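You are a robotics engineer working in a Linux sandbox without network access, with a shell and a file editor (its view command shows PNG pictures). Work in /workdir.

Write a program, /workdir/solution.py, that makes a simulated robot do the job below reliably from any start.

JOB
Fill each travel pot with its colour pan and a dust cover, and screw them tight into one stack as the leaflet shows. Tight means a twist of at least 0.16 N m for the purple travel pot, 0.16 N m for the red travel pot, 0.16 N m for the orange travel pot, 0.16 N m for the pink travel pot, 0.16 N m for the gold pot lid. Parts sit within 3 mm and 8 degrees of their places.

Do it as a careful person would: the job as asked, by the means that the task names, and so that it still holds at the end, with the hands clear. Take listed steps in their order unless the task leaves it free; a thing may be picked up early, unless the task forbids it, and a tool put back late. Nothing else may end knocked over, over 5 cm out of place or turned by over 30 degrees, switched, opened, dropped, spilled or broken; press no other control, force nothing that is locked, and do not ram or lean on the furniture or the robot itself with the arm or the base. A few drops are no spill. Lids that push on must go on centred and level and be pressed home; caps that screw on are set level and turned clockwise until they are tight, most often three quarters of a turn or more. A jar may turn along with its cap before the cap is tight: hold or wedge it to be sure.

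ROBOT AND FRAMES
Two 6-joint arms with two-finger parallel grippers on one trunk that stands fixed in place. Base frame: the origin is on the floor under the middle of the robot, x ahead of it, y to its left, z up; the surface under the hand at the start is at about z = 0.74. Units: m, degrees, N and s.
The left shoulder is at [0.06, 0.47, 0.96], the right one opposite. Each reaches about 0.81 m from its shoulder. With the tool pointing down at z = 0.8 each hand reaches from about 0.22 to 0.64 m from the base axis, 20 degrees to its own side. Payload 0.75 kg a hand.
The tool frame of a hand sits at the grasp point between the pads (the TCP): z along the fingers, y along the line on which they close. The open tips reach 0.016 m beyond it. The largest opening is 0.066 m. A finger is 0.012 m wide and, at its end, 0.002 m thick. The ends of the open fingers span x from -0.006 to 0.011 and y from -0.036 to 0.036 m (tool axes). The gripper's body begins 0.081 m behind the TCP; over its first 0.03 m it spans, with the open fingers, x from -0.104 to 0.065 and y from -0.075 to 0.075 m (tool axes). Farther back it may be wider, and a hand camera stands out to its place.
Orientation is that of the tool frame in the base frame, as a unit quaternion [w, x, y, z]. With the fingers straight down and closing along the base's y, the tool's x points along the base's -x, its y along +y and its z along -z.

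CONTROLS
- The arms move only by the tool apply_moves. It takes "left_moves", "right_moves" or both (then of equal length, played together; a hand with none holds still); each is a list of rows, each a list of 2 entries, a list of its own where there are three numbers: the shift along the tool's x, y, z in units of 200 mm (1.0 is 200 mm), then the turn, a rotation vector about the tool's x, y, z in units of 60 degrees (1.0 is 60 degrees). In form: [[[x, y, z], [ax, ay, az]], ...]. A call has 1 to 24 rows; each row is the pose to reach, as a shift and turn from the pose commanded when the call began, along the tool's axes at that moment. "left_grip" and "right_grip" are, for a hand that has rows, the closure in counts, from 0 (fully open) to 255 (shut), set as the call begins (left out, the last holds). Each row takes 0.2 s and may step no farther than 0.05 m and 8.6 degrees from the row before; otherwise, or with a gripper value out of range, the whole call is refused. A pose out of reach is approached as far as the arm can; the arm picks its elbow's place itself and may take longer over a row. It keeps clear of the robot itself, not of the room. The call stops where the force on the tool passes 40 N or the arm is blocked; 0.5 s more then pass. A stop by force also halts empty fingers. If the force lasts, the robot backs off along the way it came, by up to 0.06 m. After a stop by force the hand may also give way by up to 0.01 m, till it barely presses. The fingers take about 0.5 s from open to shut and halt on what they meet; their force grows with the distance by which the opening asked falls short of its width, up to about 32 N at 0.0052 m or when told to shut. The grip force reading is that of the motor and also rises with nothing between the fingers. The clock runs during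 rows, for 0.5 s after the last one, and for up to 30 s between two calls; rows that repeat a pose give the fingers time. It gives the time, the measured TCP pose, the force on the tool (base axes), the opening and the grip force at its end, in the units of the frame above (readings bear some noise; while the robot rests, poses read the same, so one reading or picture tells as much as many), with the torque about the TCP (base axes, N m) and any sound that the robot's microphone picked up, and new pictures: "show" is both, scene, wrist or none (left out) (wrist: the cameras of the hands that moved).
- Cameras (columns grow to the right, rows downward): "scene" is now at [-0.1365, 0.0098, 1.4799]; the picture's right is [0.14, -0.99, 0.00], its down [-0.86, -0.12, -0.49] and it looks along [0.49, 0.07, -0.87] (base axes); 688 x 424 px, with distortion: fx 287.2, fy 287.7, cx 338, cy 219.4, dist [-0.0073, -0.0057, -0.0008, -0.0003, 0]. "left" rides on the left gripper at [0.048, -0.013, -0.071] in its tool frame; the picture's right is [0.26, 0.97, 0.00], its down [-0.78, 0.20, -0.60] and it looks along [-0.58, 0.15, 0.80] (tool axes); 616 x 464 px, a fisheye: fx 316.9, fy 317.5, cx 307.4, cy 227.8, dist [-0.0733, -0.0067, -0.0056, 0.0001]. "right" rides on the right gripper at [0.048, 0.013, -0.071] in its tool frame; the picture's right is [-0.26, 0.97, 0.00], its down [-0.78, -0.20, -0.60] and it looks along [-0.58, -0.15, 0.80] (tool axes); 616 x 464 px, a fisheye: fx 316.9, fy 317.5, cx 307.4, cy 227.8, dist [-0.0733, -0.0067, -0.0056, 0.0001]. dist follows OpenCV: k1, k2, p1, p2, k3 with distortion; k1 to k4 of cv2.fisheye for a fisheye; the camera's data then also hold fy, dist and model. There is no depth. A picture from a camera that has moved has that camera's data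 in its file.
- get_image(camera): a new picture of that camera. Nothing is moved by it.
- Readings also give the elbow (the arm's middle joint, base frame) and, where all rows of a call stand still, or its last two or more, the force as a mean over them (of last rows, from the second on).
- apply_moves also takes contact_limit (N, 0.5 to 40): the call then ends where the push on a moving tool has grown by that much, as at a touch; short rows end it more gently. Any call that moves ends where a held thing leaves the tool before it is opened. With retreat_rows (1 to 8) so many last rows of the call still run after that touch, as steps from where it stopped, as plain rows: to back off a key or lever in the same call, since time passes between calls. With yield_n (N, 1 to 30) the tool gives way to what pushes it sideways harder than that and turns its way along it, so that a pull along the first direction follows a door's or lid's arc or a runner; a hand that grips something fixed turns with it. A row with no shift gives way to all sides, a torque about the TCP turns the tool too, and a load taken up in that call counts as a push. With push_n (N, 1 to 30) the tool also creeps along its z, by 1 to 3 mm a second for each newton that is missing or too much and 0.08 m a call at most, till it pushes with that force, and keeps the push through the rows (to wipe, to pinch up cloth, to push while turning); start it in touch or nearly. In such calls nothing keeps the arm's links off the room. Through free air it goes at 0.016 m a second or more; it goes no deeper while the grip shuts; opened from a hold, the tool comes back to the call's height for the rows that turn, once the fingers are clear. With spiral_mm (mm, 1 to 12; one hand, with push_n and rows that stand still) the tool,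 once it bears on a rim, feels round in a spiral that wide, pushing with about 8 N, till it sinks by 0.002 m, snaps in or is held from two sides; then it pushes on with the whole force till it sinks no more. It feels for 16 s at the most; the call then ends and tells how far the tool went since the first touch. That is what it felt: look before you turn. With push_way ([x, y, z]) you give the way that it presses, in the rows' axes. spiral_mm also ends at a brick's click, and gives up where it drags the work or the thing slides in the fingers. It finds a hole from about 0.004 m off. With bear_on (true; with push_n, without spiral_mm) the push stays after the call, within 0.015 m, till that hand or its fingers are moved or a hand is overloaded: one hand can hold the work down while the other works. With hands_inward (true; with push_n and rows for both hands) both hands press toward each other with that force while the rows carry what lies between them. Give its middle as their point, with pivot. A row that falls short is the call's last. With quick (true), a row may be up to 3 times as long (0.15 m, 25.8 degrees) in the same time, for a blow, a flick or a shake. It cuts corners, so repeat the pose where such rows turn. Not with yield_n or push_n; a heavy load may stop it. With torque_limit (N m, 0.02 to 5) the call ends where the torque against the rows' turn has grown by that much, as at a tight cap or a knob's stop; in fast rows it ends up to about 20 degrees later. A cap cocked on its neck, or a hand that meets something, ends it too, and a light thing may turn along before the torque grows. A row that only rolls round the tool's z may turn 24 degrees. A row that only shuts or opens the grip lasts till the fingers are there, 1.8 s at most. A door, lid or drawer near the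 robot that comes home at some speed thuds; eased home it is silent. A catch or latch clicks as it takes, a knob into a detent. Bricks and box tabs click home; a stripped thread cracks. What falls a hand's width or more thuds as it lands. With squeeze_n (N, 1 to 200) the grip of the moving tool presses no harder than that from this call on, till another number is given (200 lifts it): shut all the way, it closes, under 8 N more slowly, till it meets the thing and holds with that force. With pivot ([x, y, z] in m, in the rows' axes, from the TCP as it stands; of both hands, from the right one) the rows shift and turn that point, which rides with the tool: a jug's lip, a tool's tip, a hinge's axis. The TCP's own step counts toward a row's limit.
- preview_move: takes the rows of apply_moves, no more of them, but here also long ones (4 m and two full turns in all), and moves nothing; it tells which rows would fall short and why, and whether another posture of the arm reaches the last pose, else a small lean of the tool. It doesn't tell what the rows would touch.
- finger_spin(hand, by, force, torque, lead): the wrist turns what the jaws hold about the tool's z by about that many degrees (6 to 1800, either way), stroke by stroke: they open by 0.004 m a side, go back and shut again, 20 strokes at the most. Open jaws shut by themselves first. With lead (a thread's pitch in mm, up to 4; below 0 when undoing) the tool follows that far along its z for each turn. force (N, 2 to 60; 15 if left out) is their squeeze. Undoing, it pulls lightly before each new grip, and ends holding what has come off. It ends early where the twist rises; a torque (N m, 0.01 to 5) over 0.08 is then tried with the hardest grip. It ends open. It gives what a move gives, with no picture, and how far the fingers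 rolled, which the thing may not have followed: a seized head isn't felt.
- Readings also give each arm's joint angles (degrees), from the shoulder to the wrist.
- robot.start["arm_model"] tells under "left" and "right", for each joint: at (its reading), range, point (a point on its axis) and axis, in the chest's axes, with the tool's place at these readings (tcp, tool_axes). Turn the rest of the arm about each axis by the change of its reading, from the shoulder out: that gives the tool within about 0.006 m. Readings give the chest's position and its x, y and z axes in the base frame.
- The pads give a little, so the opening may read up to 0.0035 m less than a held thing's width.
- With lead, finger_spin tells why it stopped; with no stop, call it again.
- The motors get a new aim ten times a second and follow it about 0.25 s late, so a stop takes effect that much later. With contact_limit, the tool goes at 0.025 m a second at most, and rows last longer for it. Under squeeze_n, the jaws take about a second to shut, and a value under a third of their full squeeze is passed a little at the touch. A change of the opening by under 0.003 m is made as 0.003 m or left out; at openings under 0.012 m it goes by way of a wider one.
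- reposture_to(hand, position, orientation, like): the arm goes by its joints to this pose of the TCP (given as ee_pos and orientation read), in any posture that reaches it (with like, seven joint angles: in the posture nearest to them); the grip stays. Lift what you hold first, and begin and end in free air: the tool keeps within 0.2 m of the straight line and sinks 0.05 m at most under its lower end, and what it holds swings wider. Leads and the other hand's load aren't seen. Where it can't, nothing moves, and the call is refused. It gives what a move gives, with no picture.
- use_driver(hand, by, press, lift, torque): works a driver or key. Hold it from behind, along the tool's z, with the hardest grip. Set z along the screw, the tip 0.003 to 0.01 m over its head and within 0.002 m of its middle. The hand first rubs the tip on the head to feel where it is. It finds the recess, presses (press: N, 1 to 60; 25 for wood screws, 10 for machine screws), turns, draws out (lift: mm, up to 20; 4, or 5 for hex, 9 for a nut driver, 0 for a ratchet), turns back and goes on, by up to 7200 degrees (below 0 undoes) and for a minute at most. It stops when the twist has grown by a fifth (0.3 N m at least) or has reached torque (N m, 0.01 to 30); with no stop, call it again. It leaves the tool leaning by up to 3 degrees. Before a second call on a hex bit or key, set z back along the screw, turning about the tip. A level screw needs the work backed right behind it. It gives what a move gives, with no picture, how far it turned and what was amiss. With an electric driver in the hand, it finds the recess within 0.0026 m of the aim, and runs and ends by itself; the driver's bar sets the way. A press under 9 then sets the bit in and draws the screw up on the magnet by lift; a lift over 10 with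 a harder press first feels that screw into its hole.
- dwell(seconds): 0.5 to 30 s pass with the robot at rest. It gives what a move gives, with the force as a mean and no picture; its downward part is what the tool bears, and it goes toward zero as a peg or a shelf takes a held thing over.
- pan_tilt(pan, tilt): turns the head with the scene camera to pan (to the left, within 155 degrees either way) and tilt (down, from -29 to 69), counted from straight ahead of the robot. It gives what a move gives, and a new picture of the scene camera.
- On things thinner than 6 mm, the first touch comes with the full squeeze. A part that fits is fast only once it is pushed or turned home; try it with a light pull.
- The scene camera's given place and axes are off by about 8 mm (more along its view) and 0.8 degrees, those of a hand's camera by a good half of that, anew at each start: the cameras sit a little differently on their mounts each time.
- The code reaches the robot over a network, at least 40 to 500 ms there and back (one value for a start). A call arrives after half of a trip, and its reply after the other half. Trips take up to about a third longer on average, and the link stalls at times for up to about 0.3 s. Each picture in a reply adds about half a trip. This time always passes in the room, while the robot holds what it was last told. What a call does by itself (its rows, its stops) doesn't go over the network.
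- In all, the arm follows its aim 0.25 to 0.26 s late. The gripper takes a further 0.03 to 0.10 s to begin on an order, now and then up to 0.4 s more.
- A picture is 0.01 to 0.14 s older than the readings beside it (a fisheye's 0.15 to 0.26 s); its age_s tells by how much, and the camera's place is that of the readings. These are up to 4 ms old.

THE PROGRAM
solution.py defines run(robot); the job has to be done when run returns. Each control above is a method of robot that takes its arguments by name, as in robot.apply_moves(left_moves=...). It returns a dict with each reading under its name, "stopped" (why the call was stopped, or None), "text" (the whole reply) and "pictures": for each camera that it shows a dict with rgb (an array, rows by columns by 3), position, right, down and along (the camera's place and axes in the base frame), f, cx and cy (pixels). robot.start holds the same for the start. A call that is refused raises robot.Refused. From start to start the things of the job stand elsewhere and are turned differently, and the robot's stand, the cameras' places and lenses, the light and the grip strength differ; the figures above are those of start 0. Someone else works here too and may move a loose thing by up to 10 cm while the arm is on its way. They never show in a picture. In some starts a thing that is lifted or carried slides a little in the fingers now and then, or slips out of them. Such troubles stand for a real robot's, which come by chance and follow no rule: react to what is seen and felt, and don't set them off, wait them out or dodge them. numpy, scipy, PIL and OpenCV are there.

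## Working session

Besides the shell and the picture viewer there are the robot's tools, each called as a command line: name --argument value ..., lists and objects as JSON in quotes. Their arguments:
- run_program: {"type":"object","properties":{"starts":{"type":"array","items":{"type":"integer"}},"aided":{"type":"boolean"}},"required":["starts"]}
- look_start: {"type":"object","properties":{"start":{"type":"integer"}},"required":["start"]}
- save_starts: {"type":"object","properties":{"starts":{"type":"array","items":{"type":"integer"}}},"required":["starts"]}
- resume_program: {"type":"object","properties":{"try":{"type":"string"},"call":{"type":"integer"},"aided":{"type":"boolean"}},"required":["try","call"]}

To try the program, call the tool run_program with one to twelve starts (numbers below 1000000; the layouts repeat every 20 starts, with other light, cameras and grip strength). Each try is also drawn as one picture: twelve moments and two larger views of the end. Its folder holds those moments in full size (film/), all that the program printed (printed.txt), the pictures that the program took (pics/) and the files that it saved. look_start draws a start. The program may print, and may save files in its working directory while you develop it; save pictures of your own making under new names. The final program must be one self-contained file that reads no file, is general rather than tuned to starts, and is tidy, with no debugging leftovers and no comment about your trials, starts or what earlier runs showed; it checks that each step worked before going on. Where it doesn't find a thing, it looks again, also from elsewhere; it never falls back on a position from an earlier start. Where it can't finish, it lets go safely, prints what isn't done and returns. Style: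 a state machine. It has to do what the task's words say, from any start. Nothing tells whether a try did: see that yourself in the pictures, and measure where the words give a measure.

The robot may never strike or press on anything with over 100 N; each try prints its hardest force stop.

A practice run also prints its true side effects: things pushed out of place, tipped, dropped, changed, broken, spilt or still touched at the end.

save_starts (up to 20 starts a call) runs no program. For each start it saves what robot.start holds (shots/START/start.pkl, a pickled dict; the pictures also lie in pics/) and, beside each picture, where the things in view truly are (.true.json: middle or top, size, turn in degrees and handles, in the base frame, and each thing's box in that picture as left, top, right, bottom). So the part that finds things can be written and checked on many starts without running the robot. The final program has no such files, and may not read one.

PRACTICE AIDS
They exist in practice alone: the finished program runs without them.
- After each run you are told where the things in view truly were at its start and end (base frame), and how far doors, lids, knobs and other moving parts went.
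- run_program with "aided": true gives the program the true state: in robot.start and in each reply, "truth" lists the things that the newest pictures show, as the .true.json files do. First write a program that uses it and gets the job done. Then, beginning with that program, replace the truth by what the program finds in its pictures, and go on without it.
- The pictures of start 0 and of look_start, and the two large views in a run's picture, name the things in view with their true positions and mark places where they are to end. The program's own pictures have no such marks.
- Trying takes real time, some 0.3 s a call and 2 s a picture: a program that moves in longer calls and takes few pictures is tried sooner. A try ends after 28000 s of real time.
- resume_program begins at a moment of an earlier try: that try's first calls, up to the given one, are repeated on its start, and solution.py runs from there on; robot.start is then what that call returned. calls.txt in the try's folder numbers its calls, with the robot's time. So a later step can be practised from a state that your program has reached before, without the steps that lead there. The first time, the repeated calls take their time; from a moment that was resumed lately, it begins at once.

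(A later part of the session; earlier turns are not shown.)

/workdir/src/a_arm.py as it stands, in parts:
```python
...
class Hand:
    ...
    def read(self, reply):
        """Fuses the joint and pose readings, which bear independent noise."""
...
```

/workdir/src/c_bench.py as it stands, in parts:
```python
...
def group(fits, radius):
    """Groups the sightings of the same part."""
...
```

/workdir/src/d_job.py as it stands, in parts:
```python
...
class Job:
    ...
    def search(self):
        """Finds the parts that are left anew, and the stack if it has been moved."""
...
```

```bash
cd /workdir && for s in 16 18 0 3 19; do grep -n "TROUBLE" runs/024_start$s/trace.txt | head -8; echo; done; python3 dev/sum.py 024_start16 | cut -c1-260 | head -90
```

```text
530:TROUBLE the orange pot is not where it was
884:TROUBLE the thread has not caught
946:TROUBLE the pink pot is not where it was
1054:TROUBLE the pink pot is not found
1112:TROUBLE the pink pot is not where it was
1218:TROUBLE the pink pot is not found
1310:TROUBLE the pink pot is not where it was
1403:TROUBLE the pink pot is not where it was

317:TROUBLE the thread has not caught
427:TROUBLE the red pot is not found
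530:TROUBLE the red pot is not found
643:TROUBLE the red pot is not found
699:TROUBLE the red pot is not where it was
802:TROUBLE the red pot is not found
892:TROUBLE the red pot is not where it was
993:TROUBLE the red pot is not found

355:TROUBLE the thread has not caught
415:TROUBLE no proper hold
458:TROUBLE no proper hold
497:TROUBLE no proper hold
536:TROUBLE no proper hold
581:TROUBLE no proper hold
675:TROUBLE the stack is not found
761:TROUBLE the stack is not found

74:TROUBLE the purple pot is not where it was
164:TROUBLE the thread has not caught
288:TROUBLE the purple pot is not in its place
374:TROUBLE the stack is not found
460:TROUBLE the stack is not found
546:TROUBLE the stack is not found
632:TROUBLE the stack is not found
718:TROUBLE the stack is not found

137:TROUBLE the thread has not caught

== runs/024_start16/trace.txt
SURVEY0
CHOOSE_SITE0 site [0.37 0.05 0.74] left
CLEAR_SITE0
STAGE0 pink pot
PICK0 left pink pot part0.89(-0.1,0.7,0.6)
PUT0 left held0.96 d(0.0,-0.5) a(0.4,0.5)
CLEAR_SITE0
PICK0 left black pot part0.93(-1.5,0.2,0.3)
PUT0 left held0.92 d(-0.2,-0.0) a(0.3,-0.1)
CLEAR_SITE0
STAGE0 purple pot
PICK0 left purple pot part0.99(0.5,0.2,-1.5)
PUT0 left held0.98 d(-0.5,-0.4) a(0.4,-0.1)
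PICK0 left purple pot part0.95(-0.4,0.2,-0.2)
SET_ON0 held0.96 d(-0.2,0.3) a(0.2,-0.4) top0.93(0.1,0.3,0.1)
RUN_DOWN0 R0.7
HOLD0
TIGHTEN0 | 0.7 0.5 0.5 0.3 0.3 0.6 0.4 0.5 0.4 0.2 0.4 2.1 2.2 3.9
SET_DOWN0
INSPECT0 top0.91(-1.8,-1.1,-0.9)
STAGE1 purple pan
PICK1 right purple pan part1.00(2.7,0.7,-2.5)
PUT1 right held1.00 d(0.2,-0.9) a(-0.7,-0.5)
PICK1 left purple pan part1.00(2.2,-2.2,-0.6)
FILL1 held1.00 d(-0.1,0.0) a(-0.7,-0.1) top1.00(0.6,-0.2,0.0)
INSPECT1 top1.00(-0.7,-1.2,0.1) fill0.98(0.5,0.1,10.9)
PICK2 left cover part1.00(-0.2,-0.5,0.2)
FILL2 held0.88 d(0.3,0.8) a(1.7,-0.2) top1.00(0.4,-0.0,0.8)
INSPECT2 top1.00(0.7,-0.8,0.9) fill1.00(0.1,-0.3,21.4)
PICK3 left red pot part0.95(-1.1,0.3,0.6)
SET_ON3 held0.96 d(-0.2,-0.9) a(0.3,0.2) top0.80(-0.3,1.2,-0.0)
RUN_DOWN3 R0.5
HOLD3
TIGHTEN3 | 0.7 0.8 0.4 0.6 0.5 0.4 0.7 0.6 0.3 0.3 0.6 0.6 0.7 0.6 0.5 0.5 | 0.6 0.7 0.5 0.3 0.6 0.5 1.6 1.7 2.1 2.4 4.6
SET_DOWN3
INSPECT3 top0.98(1.7,-1.9,-0.1)
PICK4 left red pan part1.00(-1.3,1.5,1.1)
FILL4 held0.88 d(-1.4,-0.1) a(-0.4,0.3) top0.98(0.2,-0.2,-0.5)
INSPECT4 top1.00(0.4,-0.8,0.4) fill1.00(0.1,-0.6,11.1)
PICK5 left cover part1.00(-0.7,-0.5,0.8)
FILL5 held0.89 d(0.4,-0.6) a(1.6,0.4) top1.00(-1.0,0.2,-0.1)
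INSPECT5 top1.00(0.5,0.3,0.3) fill0.98(-0.5,0.6,21.6)
STAGE6 orange pot
PICK6 right orange pot TROUBLE the orange pot is not where it was
RECOVER6
FREE6 right
REVIEW6 NOTE find_top failed top1.00(0.2,-0.3,-0.0)
SEARCH6 NOTE [('cover', [494, -155]), ('cover', [354, -161]), ('lid', [407, -47]), ('pink pan', [496, -83]), ('orange pot', [573, -99]), ('pink pot', [481, 169]), ('orange pan', [577, 42]), ('black pot', [370, 45])]
STAGE6 orange pot
PICK6 right orange pot part0.97(-0.5,1.2,-1.1)
PUT6 right held0.96 d(-0.7,0.0) a(0.5,-0.0)
PICK6 left orange pot part0.93(1.0,0.4,0.9)
SET_ON6 held0.96 d(0.1,-0.1) a(0.2,-0.1) top0.90(-0.4,1.0,-0.1)
RUN_DOWN6 R0.8
HOLD6
TIGHTEN6 | 0.4 0.6 0.2 0.4 0.5 0.5 0.6 0.4 0.5 0.5 0.4 0.5 1.6 2.0 2.5 3.6
SET_DOWN6
INSPECT6 top0.93(-0.1,1.0,-0.7)
STAGE7 orange pan
PICK7 left orange pan part1.00(-0.6,-0.5,0.6)
PUT7 left held0.90 d(-1.7,0.8) a(0.6,0.3)
PICK7 left orange pan part1.00(2.0,0.1,2.2)
FILL7 held0.99 d(0.8,1.0) a(-0.3,0.5) top0.96(0.3,-0.5,1.0)
INSPECT7 top0.95(0.1,-0.5,0.2) fill1.00(-1.0,1.4,11.6)
STAGE8 cover
PICK8 right cover part1.00(0.6,0.2,0.6)
PUT8 right held0.93 d(0.7,-0.4) a(0.5,-0.6)
PICK8 left cover part1.00(0.9,0.5,0.9)
FILL8 held0.91 d(0.8,-0.4) a(2.3,-0.1) top1.00(0.4,0.5,-0.8)
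INSPECT8 top0.98(-0.1,-0.2,-0.4) fill0.98(0.1,0.1,20.4)
PICK9 left pink pot part0.90(-0.9,0.5,-0.2)
SET_ON9 held0.98 d(-0.2,0.1) a(0.2,-0.1) top0.88(-0.2,0.6,-0.6)
RUN_DOWN9 R0.5 TROUBLE the thread has not caught
RECOVER9
FREE9 left
REVIEW9 NOTE find_top failed NOTE find_top failed
SEARCH9
FIND_STACK9 NOTE [('cover', [494, -155]), ('pink pan', [495, -84]), ('lid', [407, -48]), ('pink pot', [432, 27]), ('black pot', [353, 46])]
STAGE9 pink pot
PICK9 left pink pot TROUBLE the pink pot is not where it was
RECOVER9
FREE9 left
REVIEW9 NOTE find_top failed top0.94(-1.1,0.1,-1.5)
SEARCH9
NUDGE9 TROUBLE the pink pot is not found
RECOVER9
FREE9 left
REVIEW9 NOTE find_top failed top0.96(1.1,0.1,-0.8)
SEARCH9 NOTE [('cover', [494, -155]), ('pink pan', [495, -83]), ('lid', [407, -48]), ('pink pot', [432, 28]), ('black pot', [353, 46])]
```

```bash
cd /workdir && sed -n 850,915p runs/024_start16/trace.txt | cut -c1-260; echo; for s in 18 0 3 19; do n=$(grep -n "TROUBLE the thread" runs/024_start$s/trace.txt | head -1 | cut -d: -f1); echo "=== $s"; sed -n $((n-28)),$((n+10))p runs/024_start$s/trace.txt | cut -c1-240; done
```

```text
PICK 9 left pink pot real 1163
  #357 747.3 l st [482.6  169.51 808.8   -0.17   0.06] w 66.0 F [8.8, -5.3, -1.2] M [0.12, 0.22, 0.02]  
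     miss [ 1.5  -0.24  0.8  -0.17  0.06] lag [ 0.03 -0.12  0.39  0.11 -0.21  0.07]
   view 65 left orange pan [366  56 831] t0 y14 | orange pot [367  55 831] t0 y152 | cover [367  55 842] t0 y-140
   find_part: support 0.90 [480.24 170.23 739.83] moved [-0.86  0.48 -0.17]
  #358 749.5 l st [480.31 171.04 761.57  -0.18   0.24] w 66.0 F [-0.8, -0.6, -1.5] M [-0.03, 0.04, 0.05]  
     miss [ 0.07  0.81  1.65 -0.18  0.24] lag [ 0.03  0.36 -0.4   0.11  0.25  0.08]
  #359 750.9 l st [478.83 170.43 759.45   0.11   0.  ] w 66.0 F [2.8, -2.2, -0.9] M [0.17, 0.24, 0.03]  
     miss [-1.41  0.19 -0.47  0.11  0.  ] lag [-0.12  0.17 -0.46  0.13  0.29 -0.22]
  #360 752.4 l st [479.63 170.44 759.7    0.01   0.02] w 66.0 F [1.6, -2.0, -1.9] M [0.09, 0.14, 0.03]  
     miss [-0.61  0.21 -0.21  0.01  0.02] lag [-0.06  0.1  -0.25  0.12  0.17 -0.11]
  #361 753.9 l st [479.72 170.42 759.85   0.01   0.04] w 48.7 F [1.9, -1.0, 0.2] M [0.01, -0.03, 0.03]  
  #362 755.8 l st [480.03 170.39 785.51   0.01  -0.02] w 48.7 F [-1.8, 2.4, -2.5] M [-0.08, -0.19, -0.02]  
     miss [ 0.31 -0.03  0.66 -0.   -0.06] lag [-0.02 -0.02  0.18  0.12 -0.2  -0.1 ]
SET_ON 9  real 1178
  #363 759.8 l st [411.99 113.47 866.24  89.79   0.05] w 48.7 F [0.2, -0.6, -6.0] M [-0.22, -0.13, 0.01]  
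  #364 763.7 l st [366.92  76.03 889.48 150.19  -0.02] w 48.7 F [-2.8, 2.6, -1.8] M [-0.08, 0.01, 0.04]  
     miss [ 0.06 -0.51  0.5   0.19 -0.02] lag [-0.09  0.02  0.06  0.15  0.02 -0.25]
   view 66 left orange pan [366  56 831] t0 y14 | orange pot [367  55 831] t0 y152 | cover [367  55 842] t0 y-140
   held: support 0.98 foot [-0.71  0.08 20.04] d [-0.19  0.08  0.11] axis [0.14 0.04] was [-0.04  0.1 ]
   find_top: support 0.88 [370.84  47.44 815.18] moved [-0.23  0.6  -0.57]
  #365 765.9 l st [370.83  47.05 867.69 150.07   0.17] w 48.7 F [-2.1, 3.2, -3.2] M [-0.08, -0.09, -0.02]  
     miss [-0.16  0.3  -2.12  0.07  0.17] lag [-0.01 -0.17 -0.06  0.05  0.07 -0.09]
  #366 767.3 l st [371.43  46.54 872.19 150.05  -0.16] w 48.7 F [-0.2, -0.2, -1.2] M [0.01, 0.04, 0.01]  
     miss [ 0.43 -0.21  2.38  0.05 -0.16] lag [ 0.02  0.22  0.08  0.05 -0.09 -0.09]
  #367 768.8 l st [371.25  46.56 870.34 150.06   0.01] w 48.7 F [-3.9, 4.7, -2.1] M [-0.23, -0.12, -0.02]  
     miss [ 0.25 -0.18  0.53  0.06  0.01] lag [-0.01 -0.02  0.14  0.04 -0.1  -0.09]
  #368 770.4 l st [371.92  45.77 867.82 150.14  -0.31] w 48.7 F [1.9, -3.4, 2.0] M [0.21, 0.21, 0.02]  
     miss [ 0.93 -0.97  3.06  0.14 -0.31] lag [ 0.    0.21  0.23  0.05 -0.05 -0.18]
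RUN_DOWN 9  real 1205
  #369 771.5 l st [372.01  45.62 867.62 150.14  -0.15] w 48.7 F [-8.0, 8.4, 6.9] M [-0.07, -0.07, -0.01]  
  #370 775.1 l st [ 371.63   44.    867.17 -149.44   -0.41] w 48.7 F [1.5, -2.6, 9.1] M [0.24, 0.18, 0.08]  
     roll 300 lag 0.52
  #371 776.1 l st [ 371.79   43.71  867.35 -149.54   -0.45] w 48.7 F [-4.7, 4.5, -2.2] M [-0.24, -0.12, 0.01]  
TROUBLE the thread has not caught
RECOVER 9  real 1220
FREE 9 left real 1220
  #372 777.9 l st [ 372.53   43.08  866.73 -149.35   -0.76] w 48.7 F [2.5, -3.2, 5.2] M [-0.05, 0.19, -0.01]  
     miss [ 1.01 -4.15  5.97  0.19 -0.76] lag [-0.18  0.22  0.8  -0.01 -0.13 -0.19]
  #373 778.9 l st [ 372.77   43.26  866.68 -149.41   -0.81] w 64.7 F [2.3, -4.8, 2.1] M [0.1, 0.22, 0.04]  
  #374 780.9 l st [ 373.64   42.58  900.99 -149.44   -0.98] w 64.7 F [4.2, -5.0, 1.0] M [0.27, 0.13, -0.02]  
     miss [ 0.86 -0.68 -0.69 -0.03 -0.17] lag [-0.07 -0.21  0.26  0.27 -0.01 -0.13]
  #375 781.7 l st [ 373.81   42.31  900.98 -149.44   -1.06] w 64.7 F [4.1, -5.1, -0.3] M [0.23, 0.08, -0.02]  
REVIEW 9  real 1230
  #376 783.8 l st [ 345.09   59.69  922.89 -150.02   -0.33] w 64.7 F [4.5, -6.3, 0.4] M [0.09, 0.14, 0.02]  
     miss [ 1.36 -0.61  1.59 -0.02 -0.33] lag [ 0.15  0.15  0.02 -0.18  0.29  0.13]
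   view 67 left orange pan [348  53 831] t0 y127 | orange pot [349  54 831] t0 y-96 | cover [349  54 842] t0 y-28
NOTE find_top failed
NOTE find_top failed
SEARCH 9  real 1235
  #377 788.5 l st [338.94 144.8  938.16 -57.5    0.16] w 64.7 F [7.3, -7.5, -0.5] M [-0.05, -0.2, -0.01]  
  #378 793.1 l st [331.23 219.63 950.51  20.18   0.21] w 64.7 F [1.5, -1.1, -1.2] M [-0.06, -0.07, -0.01]  
     miss [ 1.23 -0.37  0.51 -0.08  0.21] lag [ 0.19  0.02  0.07 -0.26  0.19  0.26]
   view 68 left orange pan [348  53 831] t0 y127 | orange pot [349  54 831] t0 y-96 | cover [349  54 842] t0 y-28
  #379 795.7 l st [449.31 238.32 949.45   7.76   0.14] w 64.7 F [-0.6, 0.6, -1.0] M [-0.11, 0.01, 0.01]  
     miss [-0.69 -1.68 -0.55  0.5   0.14] lag [-0.14  0.03 -0.15 -0.2   0.26 -0.34]
   view 69 left orange pan [348  53 831] t0 y127 | orange pot [349  54 831] t0 y-96 | cover [349  54 842] t0 y-28
  #380 798.5 l st [569.55 199.53 940.35   2.28  14.9 ] w 64.7 F [6.9, -3.7, 0.7] M [0.09, 0.21, 0.02]  
     miss [-0.45 -0.47  0.35  0.02 -0.1 ] lag [ 0.04 -0.01  0.1  -0.32 -0.16  0.12]
   view 70 left orange pan [348  53 831] t0 y127 | orange pot [349  54 831] t0 y-96 | cover [349  54 842] t0 y-28
  #381 802.6 l st [469.89  19.15 930.15 -42.61  22.1 ] w 64.7 F [10.8, -9.0, 1.9] M [0.14, 0.25, -0.11]  
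     miss [-0.11 -0.85  0.15  0.12  0.1 ] lag [-0.1   0.14 -0.25  0.12  0.4  -0.05]
   view 71 left orange pan [348  53 831] t0 y127 | orange pot [349  54 831] t0 y-96 | cover [349  54 842] t0 y-28
  #382 806.2 l st [388.28  25.12 927.42  31.96   8.39] w 64.7 F [-6.6, 10.0, -1.8] M [-0.21, -0.14, -0.03]  
  #383 809.4 l st [340.81  29.11 927.98  77.11   0.01] w 64.7 F [5.4, -7.7, 0.9] M [0.15, 0.17, -0.01]  
     miss [ 0.81 -0.89  0.68 -0.16  0.01] lag [ 0.02 -0.08  0.26 -0.03  0.    0.16]

=== 18
     miss [ 2.04 -0.26  0.73 -0.07  0.32] lag [-0.   -0.11  0.39 -0.    0.04  0.07]
  #121 291.9 l st [592.69 385.51 761.24  -0.07   0.41] w 65.5 F [5.6, -1.3, -0.8] M [0.03, 0.21, 0.0]  
     miss [ 1.12 -0.24  1.21 -0.07  0.41] lag [-0.01  0.18 -0.11 -0.    0.34  0.07]
  #122 293.7 l st [592.65 385.51 761.13  -0.07   0.45] w 49.0 F [6.9, -0.9, -0.5] M [0.1, 0.03, -0.04]  
  #123 295.9 l st [592.4  385.98 784.93  -0.14   0.73] w 49.0 F [3.9, -0.9, -2.7] M [0.0, -0.12, -0.01]  
     miss [-0.25  0.47 -1.2  -0.07  0.28] lag [ 0.01  0.13 -0.55  0.1   0.6  -0.  ]
SET_ON 3  real 407
  #124 300.2 l st [446.07 229.26 818.77  89.64   0.31] w 49.0 F [9.4, -5.7, -4.3] M [0.14, 0.14, -0.06]  
  #125 304.3 l st [341.33 128.24 839.27 150.16  -0.16] w 49.0 F [2.2, -4.0, -0.6] M [0.14, 0.1, 0.03]  
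     miss [-1.33 -0.97 -0.37  0.16 -0.16] lag [-0.2   0.09 -0.21  0.01  0.31 -0.17]
   view 26 left purple pot [349  96 781] t0 y-65 | cover [349  96 791] t0 y139 | red pot [343 124 833] t1 y162
   held: support 0.97 foot [ 1.74  0.1  21.43] d [0.47 0.1  0.33] axis [-0.17 -0.19] was [-0.45 -0.  ]
   find_top: support 0.84 [348.65  98.8  765.33] moved [ 0.89 -0.85  0.08]
  #126 307.0 l st [348.58 101.67 820.38 149.96   0.31] w 49.0 F [-3.0, 3.0, -1.2] M [-0.03, 0.03, 0.04]  
     miss [ 0.07  1.13 -0.63 -0.04  0.31] lag [ 0.07 -0.11  0.07  0.04 -0.26  0.03]
  #127 308.7 l st [349.41 100.2  820.77 150.05  -0.18] w 49.0 F [4.5, -6.5, -1.0] M [0.14, 0.12, 0.02]  
     miss [ 0.9  -0.34 -0.25  0.05 -0.18] lag [ 0.08 -0.05  0.05 -0.06  0.19 -0.  ]
  #128 310.4 l st [349.44 100.8  820.58 149.89  -0.05] w 49.0 F [1.7, -1.8, -1.8] M [-0.2, -0.05, 0.04]  
     miss [ 0.93  0.27 -0.44 -0.11 -0.05] lag [ 0.07 -0.03 -0.04  0.12  0.19 -0.  ]
  #129 312.1 l st [349.06 100.24 821.87 150.05  -0.2 ] w 49.0 F [3.3, -4.4, -1.5] M [0.15, 0.12, 0.02]  
     miss [ 0.55 -0.29  0.86  0.05 -0.2 ] lag [ 0.01  0.14 -0.07  0.05  0.19 -0.09]
  #130 314.0 l st [349.87  99.31 818.62 149.98  -0.36] w 49.0 F [2.5, -3.1, 2.2] M [0.1, -0.02, -0.08]  
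     miss [ 1.36 -1.22  2.65 -0.02 -0.36] lag [-0.02  0.25  0.14  0.13  0.1  -0.1 ]
RUN_DOWN 3  real 439
  #131 315.3 l st [349.95  99.21 818.48 149.98  -0.41] w 49.0 F [-0.5, -0.1, 10.2] M [0.29, 0.24, -0.01]  
  #132 319.4 l st [ 349.14   97.75  818.03 -149.32   -0.39] w 49.0 F [0.0, -2.1, 11.7] M [0.26, 0.21, 0.08]  
     roll 300 lag 0.75
  #133 320.7 l st [ 349.24   97.96  818.3  -149.51   -0.4 ] w 49.0 F [-0.8, 1.6, -1.2] M [-0.21, -0.05, 0.06]  
TROUBLE the thread has not caught
RECOVER 3  real 453
FREE 3 left real 453
  #134 322.6 l st [ 349.57   97.94  817.99 -149.53   -0.63] w 49.0 F [4.6, -6.0, 7.1] M [0.35, 0.22, -0.04]  
     miss [ 2.5  -1.59  6.02 -0.02 -0.63] lag [ 0.09  0.56  0.32  0.08 -0.18 -0.05]
  #135 324.7 l st [ 349.76   97.71  818.09 -149.53   -0.72] w 65.1 F [-0.7, 0.7, -0.2] M [-0.08, -0.14, -0.03]  
  #136 326.9 l st [ 350.69   98.6   853.04 -149.65   -0.66] w 65.1 F [-1.9, 3.1, -2.6] M [-0.15, -0.08, -0.04]  
     miss [ 0.92  0.88 -0.05 -0.12  0.05] lag [ 0.13 -0.04  0.05  0.05 -0.1   0.07]
  #137 327.9 l st [ 350.87   98.38  853.18 -149.65   -0.69] w 65.1 F [-1.9, 3.2, -1.7] M [-0.17, -0.1, 0.03]  
REVIEW 3  real 465
  #138 330.4 l st [ 321.53  109.36  871.88 -150.05   -0.26] w 65.1 F [1.1, -2.2, -1.0] M [0.04, -0.06, -0.04]  
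=== 0
     miss [-0.86  0.31  1.78 -0.2   0.07] lag [-0.06  0.19 -0.06 -0.07 -0.07 -0.18]
   view 29 right purple pan [ 449 -130  781] t0 y31 | purple pot [ 449 -130  781] t0 y-138 | cover [ 450 -130  791] t0 y-33
   find_part: support 0.91 [280.33  39.27 739.68] moved [ 0.33 -0.73 -0.32]
  #135 320.7 r st [279.97  39.62 761.27   0.14   0.11] w 66.0 F [-1.2, -0.9, -0.3] M [-0.17, 0.05, 0.02]  
     miss [-0.37  0.35  1.43  0.14  0.11] lag [-0.07  0.17 -0.08  0.14  0.01  0.03]
  #136 322.2 r st [280.09  40.19 761.07  -0.13   0.23] w 66.0 F [1.9, 3.1, -0.9] M [-0.16, 0.14, -0.03]  
     miss [-0.24  0.92  1.23 -0.13  0.23] lag [-0.08  0.14 -0.02  0.04  0.1  -0.16]
  #137 323.8 r st [279.99  39.35 759.6    0.06  -0.07] w 66.0 F [1.3, 3.7, -1.1] M [-0.11, 0.11, -0.05]  
     miss [-0.34  0.08 -0.24  0.06 -0.07] lag [-0.05 -0.07  0.1   0.03 -0.09  0.04]
  #138 325.4 r st [280.39  39.8  759.6    0.07   0.1 ] w 49.2 F [1.5, 5.0, 0.1] M [-0.02, 0.05, -0.05]  
  #139 327.4 r st [280.14  40.28 785.12  -0.     0.13] w 49.2 F [-1.2, -3.1, -1.9] M [0.22, -0.02, -0.01]  
     miss [-0.25  0.49  0.52 -0.07  0.03] lag [-0.01 -0.01  0.13 -0.06 -0.08 -0.03]
SET_ON 3  real 448
  #140 331.6 r st [365.51 -65.28 818.14  89.89   0.17] w 48.9 F [8.0, 10.1, -4.9] M [0.12, -0.16, 0.0]  
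  #141 335.5 r st [ 420.76 -136.67  839.12  150.2    -0.31] w 48.9 F [3.5, 2.6, -0.6] M [-0.22, 0.1, 0.07]  
     miss [ 0.6   1.    0.81  0.2  -0.31] lag [-0.11  0.02  0.11  0.24  0.07  0.01]
   view 30 right purple pot [ 449 -130  781] t0 y-138 | cover [ 450 -130  791] t0 y-33 | red pot [ 421 -136  834] t1 y8
   held: support 0.98 foot [ 0.35  0.03 20.41] d [-0.19  0.03  0.66] axis [0.26 0.01] was [-0.1  -0.04]
   find_top: support 0.83 [ 448.89 -129.55  764.26] moved [-0.53  1.47 -0.99]
  #142 337.9 r st [ 448.19 -129.76  820.03  150.05    0.27] w 48.9 F [-5.8, -5.3, -0.8] M [0.14, -0.12, 0.0]  
     miss [-0.35 -0.17  0.57  0.05  0.27] lag [-0.02 -0.09  0.28  0.03 -0.48  0.01]
  #143 339.7 r st [ 450.35 -128.57  817.08  149.91   -0.33] w 48.9 F [6.1, 5.4, 2.2] M [-0.19, 0.17, -0.05]  
     miss [ 1.81  1.02  2.67 -0.09 -0.33] lag [-0.02  0.06  0.44  0.13 -0.18 -0.19]
RUN_DOWN 3  real 469
  #144 340.8 r st [ 450.44 -128.49  816.87  149.91   -0.38] w 48.9 F [-0.5, -0.6, 9.1] M [-0.15, 0.18, -0.03]  
  #145 344.6 r st [ 451.6  -129.23  816.6  -149.4    -0.16] w 48.9 F [-5.5, -4.8, 7.0] M [0.03, -0.18, 0.01]  
     roll 300 lag 0.58
  #146 345.8 r st [ 451.66 -129.18  816.69 -149.4    -0.18] w 48.9 F [2.9, 2.4, 0.8] M [-0.19, 0.07, -0.01]  
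TROUBLE the thread has not caught
RECOVER 3  real 481
FREE 3 right real 481
  #147 347.6 r st [ 452.69 -128.44  816.37 -149.4    -0.59] w 48.9 F [-2.6, -1.6, 3.0] M [0.11, -0.32, 0.01]  
     miss [ 3.95  1.44  5.95  0.   -0.59] lag [ 0.07  0.35  0.6   0.28 -0.1  -0.21]
  #148 348.9 r st [ 451.74 -127.86  815.89 -149.53   -0.71] w 65.1 F [5.0, 4.1, 2.0] M [-0.08, 0.21, 0.0]  
  #149 350.9 r st [ 452.48 -127.07  851.95 -149.56   -0.89] w 65.1 F [2.7, 2.5, -1.2] M [-0.07, 0.09, 0.0]  
     miss [ 0.74  0.79  1.06 -0.04 -0.18] lag [ 0.04 -0.04  0.27 -0.13 -0.11  0.06]
  #150 351.9 r st [ 452.51 -127.04  852.04 -149.57   -0.91] w 65.1 F [-2.3, -1.4, -0.8] M [0.03, -0.07, -0.01]  
REVIEW 3  real 489
  #151 354.0 r st [ 438.73 -156.42  870.66 -149.92   -0.27] w 65.1 F [0.9, 0.7, -2.1] M [-0.01, -0.22, -0.01]  
=== 3
     miss [ 0.65  1.3   0.5  -0.25  0.11] lag [-0.08 -0.06  0.27  0.02 -0.09 -0.26]
  #50 156.4 r st [ 407.92 -187.41  761.23   -0.24    0.14] w 64.7 F [1.0, 0.8, -2.8] M [0.09, -0.15, -0.02]  
     miss [ 0.7   1.28  0.97 -0.24  0.14] lag [-0.08  0.01  0.24  0.   -0.1  -0.26]
  #51 158.1 r st [ 407.96 -187.3   761.33   -0.25    0.17] w 49.1 F [0.6, 0.7, 0.9] M [-0.02, -0.06, 0.03]  
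  #52 160.2 r st [ 408.55 -186.87  785.18   -0.34    0.07] w 49.1 F [4.1, 3.3, -2.9] M [-0.13, 0.13, 0.04]  
     miss [ 0.58  0.43 -1.15 -0.09 -0.1 ] lag [ 0.   -0.25  0.28  0.01 -0.08 -0.1 ]
SET_ON 0  real 211
  #53 164.4 r st [ 414.66 -133.37  801.03   89.24   -0.05] w 49.1 F [-7.9, -6.7, 0.5] M [0.18, -0.1, -0.04]  
  #54 168.5 r st [420.74 -98.96 813.68 150.06   0.22] w 49.1 F [0.7, 0.8, -2.2] M [-0.03, -0.07, 0.03]  
     miss [-0.85 -1.71 -0.67  0.06  0.22] lag [ 0.05  0.11 -0.34 -0.01  0.01  0.07]
   view 27 right black pot [448 -85 756] t0 y-138
   held: support 0.97 foot [-0.7  -0.01 20.82] d [-2.2  -0.01 -0.23] axis [ 0.37 -0.1 ] was [-0.17 -0.01]
   find_top: support 0.91 [449.64 -89.25 740.47] moved [-0.8  -0.25  0.47]
  #55 171.0 r st [450.38 -90.68 793.4  150.14   0.1 ] w 49.1 F [0.9, -0.1, -1.3] M [-0.16, 0.08, 0.04]  
     miss [ 0.06 -1.59 -1.96  0.14  0.1 ] lag [ 0.08 -0.06 -0.24  0.09  0.16  0.07]
  #56 172.7 r st [451.58 -88.3  797.97 150.08  -0.29] w 49.1 F [-2.9, -2.4, -0.6] M [0.18, -0.08, -0.05]  
     miss [ 1.27  0.79  2.61  0.08 -0.29] lag [ 0.08  0.22  0.11 -0.13  0.07  0.17]
  #57 174.3 r st [451.04 -89.68 793.72 150.03   0.07] w 49.1 F [4.7, 3.3, -1.3] M [-0.14, 0.1, 0.03]  
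     miss [ 0.72 -0.59 -1.64  0.03  0.07] lag [ 0.07 -0.27  0.19  0.08 -0.05 -0.03]
  #58 176.0 r st [450.84 -89.33 794.01 150.03   0.04] w 49.1 F [1.1, 0.2, -1.5] M [0.07, 0.07, 0.01]  
     miss [ 0.52 -0.24 -1.35  0.03  0.04] lag [ 0.02 -0.24  0.2   0.1  -0.06 -0.04]
  #59 177.6 r st [452.01 -87.57 792.68 149.96  -0.45] w 49.1 F [-2.5, -2.6, 2.0] M [0.12, 0.02, 0.01]  
     miss [ 1.7   1.52  2.38 -0.04 -0.45] lag [-0.01  0.12  0.25 -0.01  0.16 -0.03]
RUN_DOWN 0  real 237
  #60 178.8 r st [452.52 -87.15 792.27 149.96  -0.4 ] w 49.1 F [-2.4, -4.2, 9.9] M [-0.14, 0.15, -0.01]  
  #61 182.7 r st [ 454.43  -87.43  792.21 -149.14   -0.61] w 49.1 F [3.2, 3.3, 9.2] M [-0.12, -0.04, 0.04]  
     roll 300 lag 0.99
  #62 183.9 r st [ 453.95  -87.5   793.   -149.5    -0.57] w 49.1 F [-6.0, -6.4, -2.3] M [0.06, -0.21, 0.02]  
TROUBLE the thread has not caught
RECOVER 0  real 247
FREE 0 right real 247
  #63 185.7 r st [ 453.94  -86.91  792.47 -149.63   -0.67] w 49.1 F [2.2, 3.1, 1.1] M [0.14, -0.16, -0.01]  
     miss [ 4.11  1.67  6.16 -0.13 -0.67] lag [ 0.16  0.29  0.72  0.04 -0.19 -0.16]
  #64 186.9 r st [ 452.89  -87.1   791.86 -149.71   -0.55] w 65.1 F [7.1, 5.8, -0.6] M [-0.07, -0.01, 0.07]  
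  #65 189.0 r st [ 452.1   -86.28  827.38 -149.86   -0.8 ] w 65.1 F [4.7, 4.7, -1.6] M [-0.05, 0.1, -0.07]  
     miss [-0.79  0.81  0.52 -0.15 -0.25] lag [-0.06  0.17 -0.25 -0.16  0.24 -0.06]
  #66 190.0 r st [ 452.08  -86.3   827.67 -149.86   -0.82] w 65.1 F [-2.1, -2.1, -3.0] M [0.15, -0.06, 0.0]  
REVIEW 0  real 257
  #67 192.3 r st [ 440.08 -116.1   845.43 -150.17   -0.27] w 65.1 F [0.0, 1.3, -2.0] M [0.19, -0.09, -0.05]  
=== 19
     miss [-0.98 -1.66 -2.48  0.03 -0.2 ] lag [ 0.02  0.02 -0.49  0.04  0.35 -0.  ]
  #43 123.0 r st [459.04 -79.93 758.75  -0.12  -0.15] w 65.1 F [2.8, 2.2, -1.0] M [-0.05, 0.21, -0.02]  
     miss [-0.79 -0.96 -1.4  -0.12 -0.15] lag [ 0.03  0.03 -0.35 -0.06  0.17 -0.09]
  #44 124.6 r st [459.6  -79.94 760.01  -0.05  -0.2 ] w 65.1 F [-5.6, -5.2, -1.0] M [0.16, -0.2, 0.01]  
     miss [-0.22 -0.97 -0.14 -0.05 -0.2 ] lag [ 0.04  0.02 -0.07  0.04 -0.15 -0.09]
  #45 126.3 r st [460.18 -79.23 761.58  -0.05  -0.08] w 48.3 F [-4.1, -4.4, 0.0] M [0.14, -0.16, 0.02]  
  #46 128.2 r st [460.08 -79.06 786.71  -0.06  -0.03] w 48.3 F [8.5, 7.5, -1.8] M [-0.15, 0.13, 0.02]  
     miss [-0.1   0.17  0.13 -0.01  0.06] lag [-0.02  0.04 -0.07  0.04  0.07 -0.03]
SET_ON 0  real 171
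  #47 132.7 r st [397.44 -59.88 812.19  82.79  -0.15] w 48.3 F [7.1, 8.3, -4.9] M [0.03, -0.13, 0.05]  
  #48 137.1 r st [341.51 -44.51 812.26 149.88   0.18] w 48.3 F [2.9, 3.2, -1.5] M [-0.07, 0.11, -0.04]  
     miss [-1.64 -1.12 -2.47 -0.12  0.18] lag [-0.02  0.03 -0.53 -0.18  0.4   0.02]
   view 17 right black pot [370 -30 756] t0 y-94
   held: support 0.96 foot [ 0.05 -0.1  20.91] d [ 0.01 -0.1  -0.52] axis [0.52 0.01] was [ 0.08 -0.04]
   find_top: support 0.93 [370.39 -29.95 739.64] moved [ 0.39  0.05 -0.36]
  #49 139.3 r st [370.67 -31.2  795.49 150.04   0.07] w 48.3 F [-5.4, -6.7, -1.2] M [0.22, -0.04, -0.03]  
     miss [ 0.29 -1.14  0.46  0.04  0.07] lag [ 0.08  0.12 -0.16  0.02 -0.04  0.02]
  #50 140.9 r st [371.04 -30.55 795.7  150.14  -0.12] w 48.3 F [-0.8, -2.8, -2.3] M [0.2, -0.1, -0.05]  
     miss [ 0.66 -0.49  0.66  0.14 -0.12] lag [ 0.08  0.16 -0.18  0.    0.15  0.1 ]
  #51 142.4 r st [370.53 -30.42 795.74 150.02   0.  ] w 48.3 F [-0.3, -1.1, -1.2] M [0.01, -0.14, 0.02]  
     miss [ 0.15 -0.36  0.71  0.02  0.  ] lag [ 0.03  0.1  -0.06 -0.01 -0.05  0.02]
  #52 144.1 r st [370.83 -30.15 792.54 149.94  -0.1 ] w 48.3 F [-5.6, -6.9, -0.8] M [0.21, -0.04, -0.01]  
     miss [ 0.45 -0.08  2.55 -0.06 -0.1 ] lag [ 0.04  0.28 -0.02  0.   -0.15 -0.09]
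RUN_DOWN 0  real 196
  #53 145.2 r st [370.57 -30.49 790.54 149.94   0.07] w 48.3 F [-4.4, -5.7, 6.5] M [0.3, -0.16, 0.01]  
  #54 149.0 r st [ 371.13  -31.12  789.72 -149.64    0.12] w 48.3 F [2.0, 2.6, 8.8] M [-0.18, 0.13, 0.08]  
     roll 300 lag 0.40
  #55 150.1 r st [ 370.99  -31.17  789.9  -149.75    0.18] w 48.3 F [-2.8, -2.7, -2.8] M [0.13, -0.18, 0.04]  
TROUBLE the thread has not caught
RECOVER 0  real 204
FREE 0 right real 204
  #56 151.2 r st [ 370.99  -30.98  788.85 -149.76    0.  ] w 64.5 F [0.0, 0.1, -2.0] M [0.14, -0.2, 0.04]  
  #57 153.1 r st [ 370.34  -30.96  823.99 -149.78   -0.17] w 64.5 F [-0.9, -1.2, -1.7] M [0.18, -0.02, -0.03]  
     miss [-0.65  0.02  0.14 -0.02 -0.17] lag [ 0.    0.17 -0.3  -0.11  0.25  0.06]
  #58 154.1 r st [ 370.44  -31.1   824.47 -149.83   -0.06] w 64.5 F [-2.8, -3.7, -1.1] M [0.16, -0.05, -0.02]  
REVIEW 0  real 207
  #59 156.2 r st [ 368.02  -59.1   846.43 -150.23   -0.4 ] w 64.5 F [5.4, 6.4, -0.9] M [-0.06, 0.05, 0.01]  
     miss [ 1.23  0.64  0.88 -0.23 -0.4 ] lag [ 0.07  0.11 -0.05 -0.03  0.33 -0.21]
   view 18 right black pot [371 -31 756] t0 y72 | purple pot [371 -31 785] t0 y-174
```

```bash
cd /workdir && diff src_v2/a_arm.py src/a_arm.py; grep -n "def set_on" -A42 src_v2/d_job.py; grep -n "def come_over_mouth" -A22 src_v2/d_job.py; grep -n "def find_top" -A12 src_v2/d_job.py; grep -n "^PITCH" src_v2/d_job.py
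```

```text
154a155,158
>     def strain(self, stance):
>         """A cost for a nearly straight arm, which places the hand poorly."""
>         return (np.maximum(np.linalg.norm(self.stretch(stance), axis=-1) - 0.555, 0) / 0.0125) ** 2
> 
337:    def set_on(self):
338-        """Sets a pot or the lid on the neck and starts its thread."""
339-        above = self.come_over_mouth(np.array([STROKE]))
340-        self.builder.go(above - (0.003 + POT.height - PITCH - THREAD) * RISE, free=False)
341-        if self.run_down() < 0.0007:
342-            raise Trouble("the thread has not caught")
343-        return self.hold
344-
345-    def run_down(self):
346-        """Turns under a push, so that the stack does not turn along. Gives how far the part has sunk."""
347-        hand = self.builder
348-        hand.press(0.007)
349-        height = hand.stance()[2]
350-        hand.roll(2 * STROKE)
351-        hand.press(0)
352-        return height - hand.stance()[2]
353-
354-    def hold(self):
355-        """The other hand takes hold of the pot below the joint; a low stack is lifted for that."""
356-        hand, holder = self.builder, self.holder
357-        seam = self.top[2] + PITCH
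358-        height = self.bench.hold_height(holder, hand.load.place(), self.bench.others(self.stack), seam - 0.016)
359-        if height == np.inf:
360-            raise Trouble("no room to hold the stack")
361-        self.parked[holder], way = False, holder.way_out(holding(holder, hand.load.place(), height))
362-        holder.swing_to(way[-1])
363-        if height + 0.016 - seam > 0.002:
364-            hand.go(hand.stance() + (height + 0.016 - seam) * RISE, free=False)
365-        self.holder_way = way = holder.way_out(holding(holder, hand.load.place(), hand.load.place()[2] - 0.018))
366-        holder.go(*way[-2::-1], width=OPEN)
367-        holder.settle(way[0], 0.0012, 0.0025, 3)
368-        self.close(holder, POT.width)
369-        return self.tighten
370-
371-    def tighten(self):
372-        """Turns stroke by stroke until the wrist, which gives a degree for each 0.12 N m, stays far enough behind."""
373-        hand, strained = self.builder, 0
374-        for _ in range(4):
375-            hand.grip(OPEN)
376-            hand.roll(hand.stance()[3] - STROKE)
377-            self.close(hand, hand.load.part.shape.width)
378-            lag = 0
379-            while hand.stance()[3] > -STROKE:
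136:    def come_over_mouth(self, swings):
137-        """Brings the load just over the stack's mouth. Gives that stance."""
138-        hand, load = self.builder, self.builder.load
139-        view, swing = self.look_at_stack(swings)
140-        fit, screwed = self.find_load(view), load.part.shape not in SEATS
141-        if not fit or abs(load.tilt()) > (4 if screwed else 10) or abs(load.foot[0]) > (0.003 if screwed else 0.008):
142-            raise Trouble("the %s has slid in the fingers" % load.part.name)
143-        view.hide(fit.shape, fit.place, fit.axis)
144-        if not self.find_top(view, pots_on(self.done)):
145-            raise Trouble("the stack is not where it was")
146-        stance = hand.bringing(load.foot, self.top + (POT.height + 0.003) * UP, swing, 0 if screwed else load.tilt())
147-        hand.go(stance + 0.012 * RISE, stance, speed=0.1)
148-        hand.settle(stance, 0.0007, 0.0015)
149-        self.bench.parts.remove(load.part)
150-        return stance
151-
152-    def withdraw(self):
153-        """The holder lets go and leaves along the way it came."""
154-        holder, way = self.holder, self.holder_way
155-        holder.grip(OPEN)
156-        holder.go(*way[min(np.linalg.norm(way - holder.stance(), axis=1).argmin() + 1, len(way) - 1):])
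157-        self.holder_way = None
158-
204:    def find_top(self, view, pots, loose=0.0):
205-        """Finds the top pot of the stack, or its lid, if it stands level at the height it should."""
206-        foot = self.stack.place + (pots * PITCH + loose / 2) * UP
207-        fit = view.locate(LID if pots == pots_on(len(STEPS)) else SHOULDER, foot, 0.012, 0.003)
208-        if fit and fit.support > 0.65 and abs(fit.place[2] - foot[2]) < 0.004 + loose / 2:
209-            self.top, self.stack.place = fit.place, np.r_[fit.place[:2], TABLE]
210-            return fit
211-
212-    def find_filling(self, view):
213-        """Finds the pan or cover of this step, if it lies flat in the top pot."""
214-        shape = SHAPES[self.done]
215-        view.keep_within(self.top + circle(0.0185, POT.height, 40))
216-        seat = self.top + SEATS[shape] * UP
6:PITCH, THREAD = 25.3 * MM, 4.0 * MM
```

```bash
cd /workdir && cat > dev/so.py <<'EOF'
import sys,re,glob
import numpy as np
# table of set_on landings
for p in sorted(sum([glob.glob(f'runs/{a}*/trace.txt') for a in sys.argv[1:]],[])):
    L=open(p).read().split('\n')
    for i,l in enumerate(L):
        if l.startswith('RUN_DOWN'):
            j=i
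            while not L[j].startswith(('SET_ON','RETAKE')): j-=1
            if L[j].startswith('RETAKE'): continue
            seg=L[j:i]; top=None; foot=None
            st=[]
            for s in seg:
                m=re.search(r'find_top: support (\S+) \[(.*?)\]',s)
                if m: top=np.array(list(map(float,m.group(2).split()))); st=[]
                m=re.search(r'held: support (\S+) foot \[(.*?)\]',s)
                if m: foot=np.array(list(map(float,m.group(2).split())))
                m=re.search(r'miss \[(.*?)\]',s)
                if m: st.append(np.array(list(map(float,m.group(1).split()))))
            zs=[]
            for s in L[i-2:i+6]:
                m=re.search(r' st \[(.*?)\] w (\S+)',s)
                if m: zs.append(list(map(float,m.group(1).split())))
            zs=np.array(zs)
            bad=any('TROUBLE' in s for s in L[i:i+7])
            regrip=sum(' w 6' in s for s in seg)>0
            if top is None or len(st)<2: continue
            print(p.split('/')[1],L[i].split()[1],'before',np.round(st[-2][:3],1),'land',np.round(st[-1][:3],1),'|%.1f|'%np.hypot(*st[-1][:2]),'dz',np.round(zs[1:4,2]-zs[0,2],1),'regrip' if regrip else '','BAD' if bad else '')
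EOF
python3 dev/so.py 023 024
```

```text
024_start0 0 before [ 0.6 -0.   0.1] land [ 0.6 -0.5  0.7] |0.8| dz [-0.1 -2.2 -2. ]  
024_start0 3 before [-0.4 -0.2  0.6] land [1.8 1.  2.7] |2.1| dz [-0.2 -0.5 -0.4]  BAD
024_start1 0 before [ 1.  -1.  -0.1] land [ 0.4 -0.9  0.4] |0.9| dz [ 0.1 -2.4 -2.4]  
024_start1 3 before [-0.2 -0.6 -0.3] land [0.7 0.1 0.5] |0.7| dz [-0.1 -2.4 -2.4]  
024_start1 6 before [ 0.4 -0.3 -0.6] land [0.4 0.6 0.6] |0.7| dz [-0.2 -2.4 -2.5]  
024_start1 9 before [-0.3 -0.1 -1.3] land [-0.  -0.3 -0.6] |0.3| dz [-0.1 -2.2 -2.2] regrip 
024_start1 12 before [-0.9 -1.1  0.4] land [ 0.4 -0.3 -0.3] |0.5| dz [-0.2 -2.4 -2.3] regrip 
024_start16 0 before [-0.4  0.5 -0.7] land [-0. -0.  1.] |0.0| dz [-0.1 -2.7 -2.7]  
024_start16 3 before [-0.2  0.4  0.4] land [ 0.  -0.7  2.9] |0.7| dz [-1.9 -2.9 -2.7]  
024_start16 6 before [-0.5  0.1 -0.5] land [-0.1 -0.1  0.8] |0.2| dz [ 0.  -2.2 -2.3]  
024_start16 9 before [ 0.2 -0.2  0.5] land [ 0.9 -1.   3.1] |1.3| dz [-0.2 -0.7 -0.5]  BAD
024_start17 0 before [-0.1  0.5  0.3] land [-0.6 -0.4  0.4] |0.7| dz [-0.4 -1.5 -1.4]  
024_start17 3 before [0.2 0.  0.4] land [0.9 0.  0.5] |0.9| dz [-0.2 -1.6 -1.4]  
024_start17 6 before [0.5 0.3 0.4] land [-0.4 -0.4  1.6] |0.5| dz [-1.2 -2.8 -2.7]  
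024_start17 9 before [-0.1  0.1 -0.1] land [-0.2  1.2  0.6] |1.2| dz [-0.2 -2.5 -2.3]  
024_start17 12 before [ 0.4  0.9 -0.7] land [-0.3 -0.6  0.2] |0.7| dz [-0.7 -2.  -1.8] regrip 
024_start18 0 before [-0.  -0.   1.3] land [0.  0.4 1. ] |0.4| dz [-0.5 -2.2 -2.1]  
024_start18 3 before [ 0.6 -0.3  0.9] land [ 1.4 -1.2  2.6] |1.8| dz [-0.1 -0.6 -0.3]  BAD
024_start19 0 before [ 0.2 -0.4  0.7] land [ 0.4 -0.1  2.6] |0.5| dz [-2.  -2.8 -2.6]  BAD
024_start19 3 before [0.2 0.6 0.2] land [-0.1  0.5  1. ] |0.5| dz [-0.3 -2.5 -2.3]  
024_start19 6 before [0.4 0.1 1.4] land [0.6 0.8 1.7] |1.0| dz [-1.3 -3.1 -2.5]  
024_start19 9 before [-0.2 -0.2  0.7] land [-0.4 -0.5  1.2] |0.6| dz [-0.7 -2.7 -2.5]  
024_start19 12 before [ 0.3 -0.6  1.9] land [ 0.2 -0.8 -0.8] |0.8| dz [-0.4 -1.9 -1.8] regrip 
024_start2 0 before [-0.4  0.3  0.8] land [ 0.2 -0.5  0.9] |0.5| dz [-0.7 -2.9 -2.8]  
024_start2 3 before [-0.1  0.1 -0.5] land [0.8 0.  0.6] |0.9| dz [-0.3 -2.7 -2.3]  
024_start2 6 before [ 1.2 -1.4  2.1] land [0.2 0.3 0.1] |0.3| dz [-0.3 -2.8 -2.7] regrip 
024_start2 9 before [-0.6  0.9 -0.8] land [ 0.7  0.2 -0.7] |0.7| dz [-0.4 -2.7 -2.6] regrip 
024_start2 12 before [ 0.8 -0.1  0.3] land [1.9 1.2 0.4] |2.3| dz [-0.6 -3.7 -3.3] regrip 
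024_start3 0 before [ 0.5 -0.2 -1.4] land [1.7 1.5 2.4] |2.3| dz [-0.4 -0.5  0.3]  BAD
024_start4 0 before [ 0.1 -0.4  0.3] land [ 0.4 -0.   1.1] |0.4| dz [-0.5 -1.8 -1.6]  
024_start4 3 before [-2.3 -3.  -3.7] land [0.2 0.3 1.4] |0.3| dz [-0.4 -1.8 -1.4] regrip 
024_start4 6 before [ 0.2  0.6 -0.8] land [ 0.4 -0.2  1. ] |0.5| dz [-0.5 -2.8 -2.6]  
024_start4 9 before [-0.5 -0.   1.3] land [-0.4  0.  -0.2] |0.4| dz [-0.5 -3.  -2.5]  
024_start4 12 before [-0.4  1.1 -0.4] land [0.6 0.6 1.8] |0.9| dz [-0.4 -2.7 -2.6] regrip 
024_start5 0 before [0.7 1.3 0.4] land [-0.5  0.2  0.5] |0.6| dz [-0.2 -1.6 -1.6]  
024_start5 3 before [-0.4  0.4  0.1] land [-0.6 -0.1  0.9] |0.7| dz [-0.  -2.  -1.8]  
024_start5 6 before [ 0.1  0.  -0.2] land [-0.6 -0.3  0.8] |0.7| dz [-0.1 -2.1 -1.6]  
024_start5 9 before [ 0.6 -0.1 -0.3] land [1.  0.2 0.6] |1.1| dz [ 0.1 -1.6 -1.3]  
024_start5 12 before [-0.1 -0.2 -4.9] land [0.2 0.1 0. ] |0.3| dz [-0.3 -2.2 -2.1] regrip 
024_start7 0 before [-0.2  0.2  0.2] land [-0.1 -0.4  0.4] |0.4| dz [-0.1 -2.9 -2.7]  
024_start7 3 before [ 0.2  0.1 -0.1] land [ 0.4 -0.3  1.1] |0.5| dz [-0.5 -2.8 -2.7]  
024_start7 6 before [ 0.2 -0.1 -0.7] land [1.1 0.5 0.3] |1.2| dz [-0.2 -2.7 -1.7]  
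024_start7 9 before [-0.3 -0.2 -0.1] land [ 0.4 -0.   0.5] |0.5| dz [-0.4 -2.5 -2.2]  
024_start7 12 before [ 0.7  0.4 -0. ] land [ 0.3  0.4 -0. ] |0.4| dz [-0.5 -2.3 -2.1] regrip 
024_start9 0 before [-0.4 -0.6  0.9] land [0.5 0.8 1. ] |0.9| dz [-0.1 -2.5 -2. ]  
024_start9 3 before [0.  0.5 0.9] land [-0.2 -0.1  2. ] |0.2| dz [-0.8 -2.5 -2.5]  
024_start9 6 before [ 0.1 -0.3  0.3] land [0.8 1.2 1.6] |1.5| dz [-0.3 -2.5 -2.4]  
024_start9 9 before [0.2 0.1 1.2] land [0.4 0.4 1.5] |0.5| dz [-0.1 -2.5 -2.5]  
024_start9 12 before [-0.2  0.   1.6] land [1.  0.2 2.1] |1.1| dz [-0.3 -2.4 -2.4] regrip 
```

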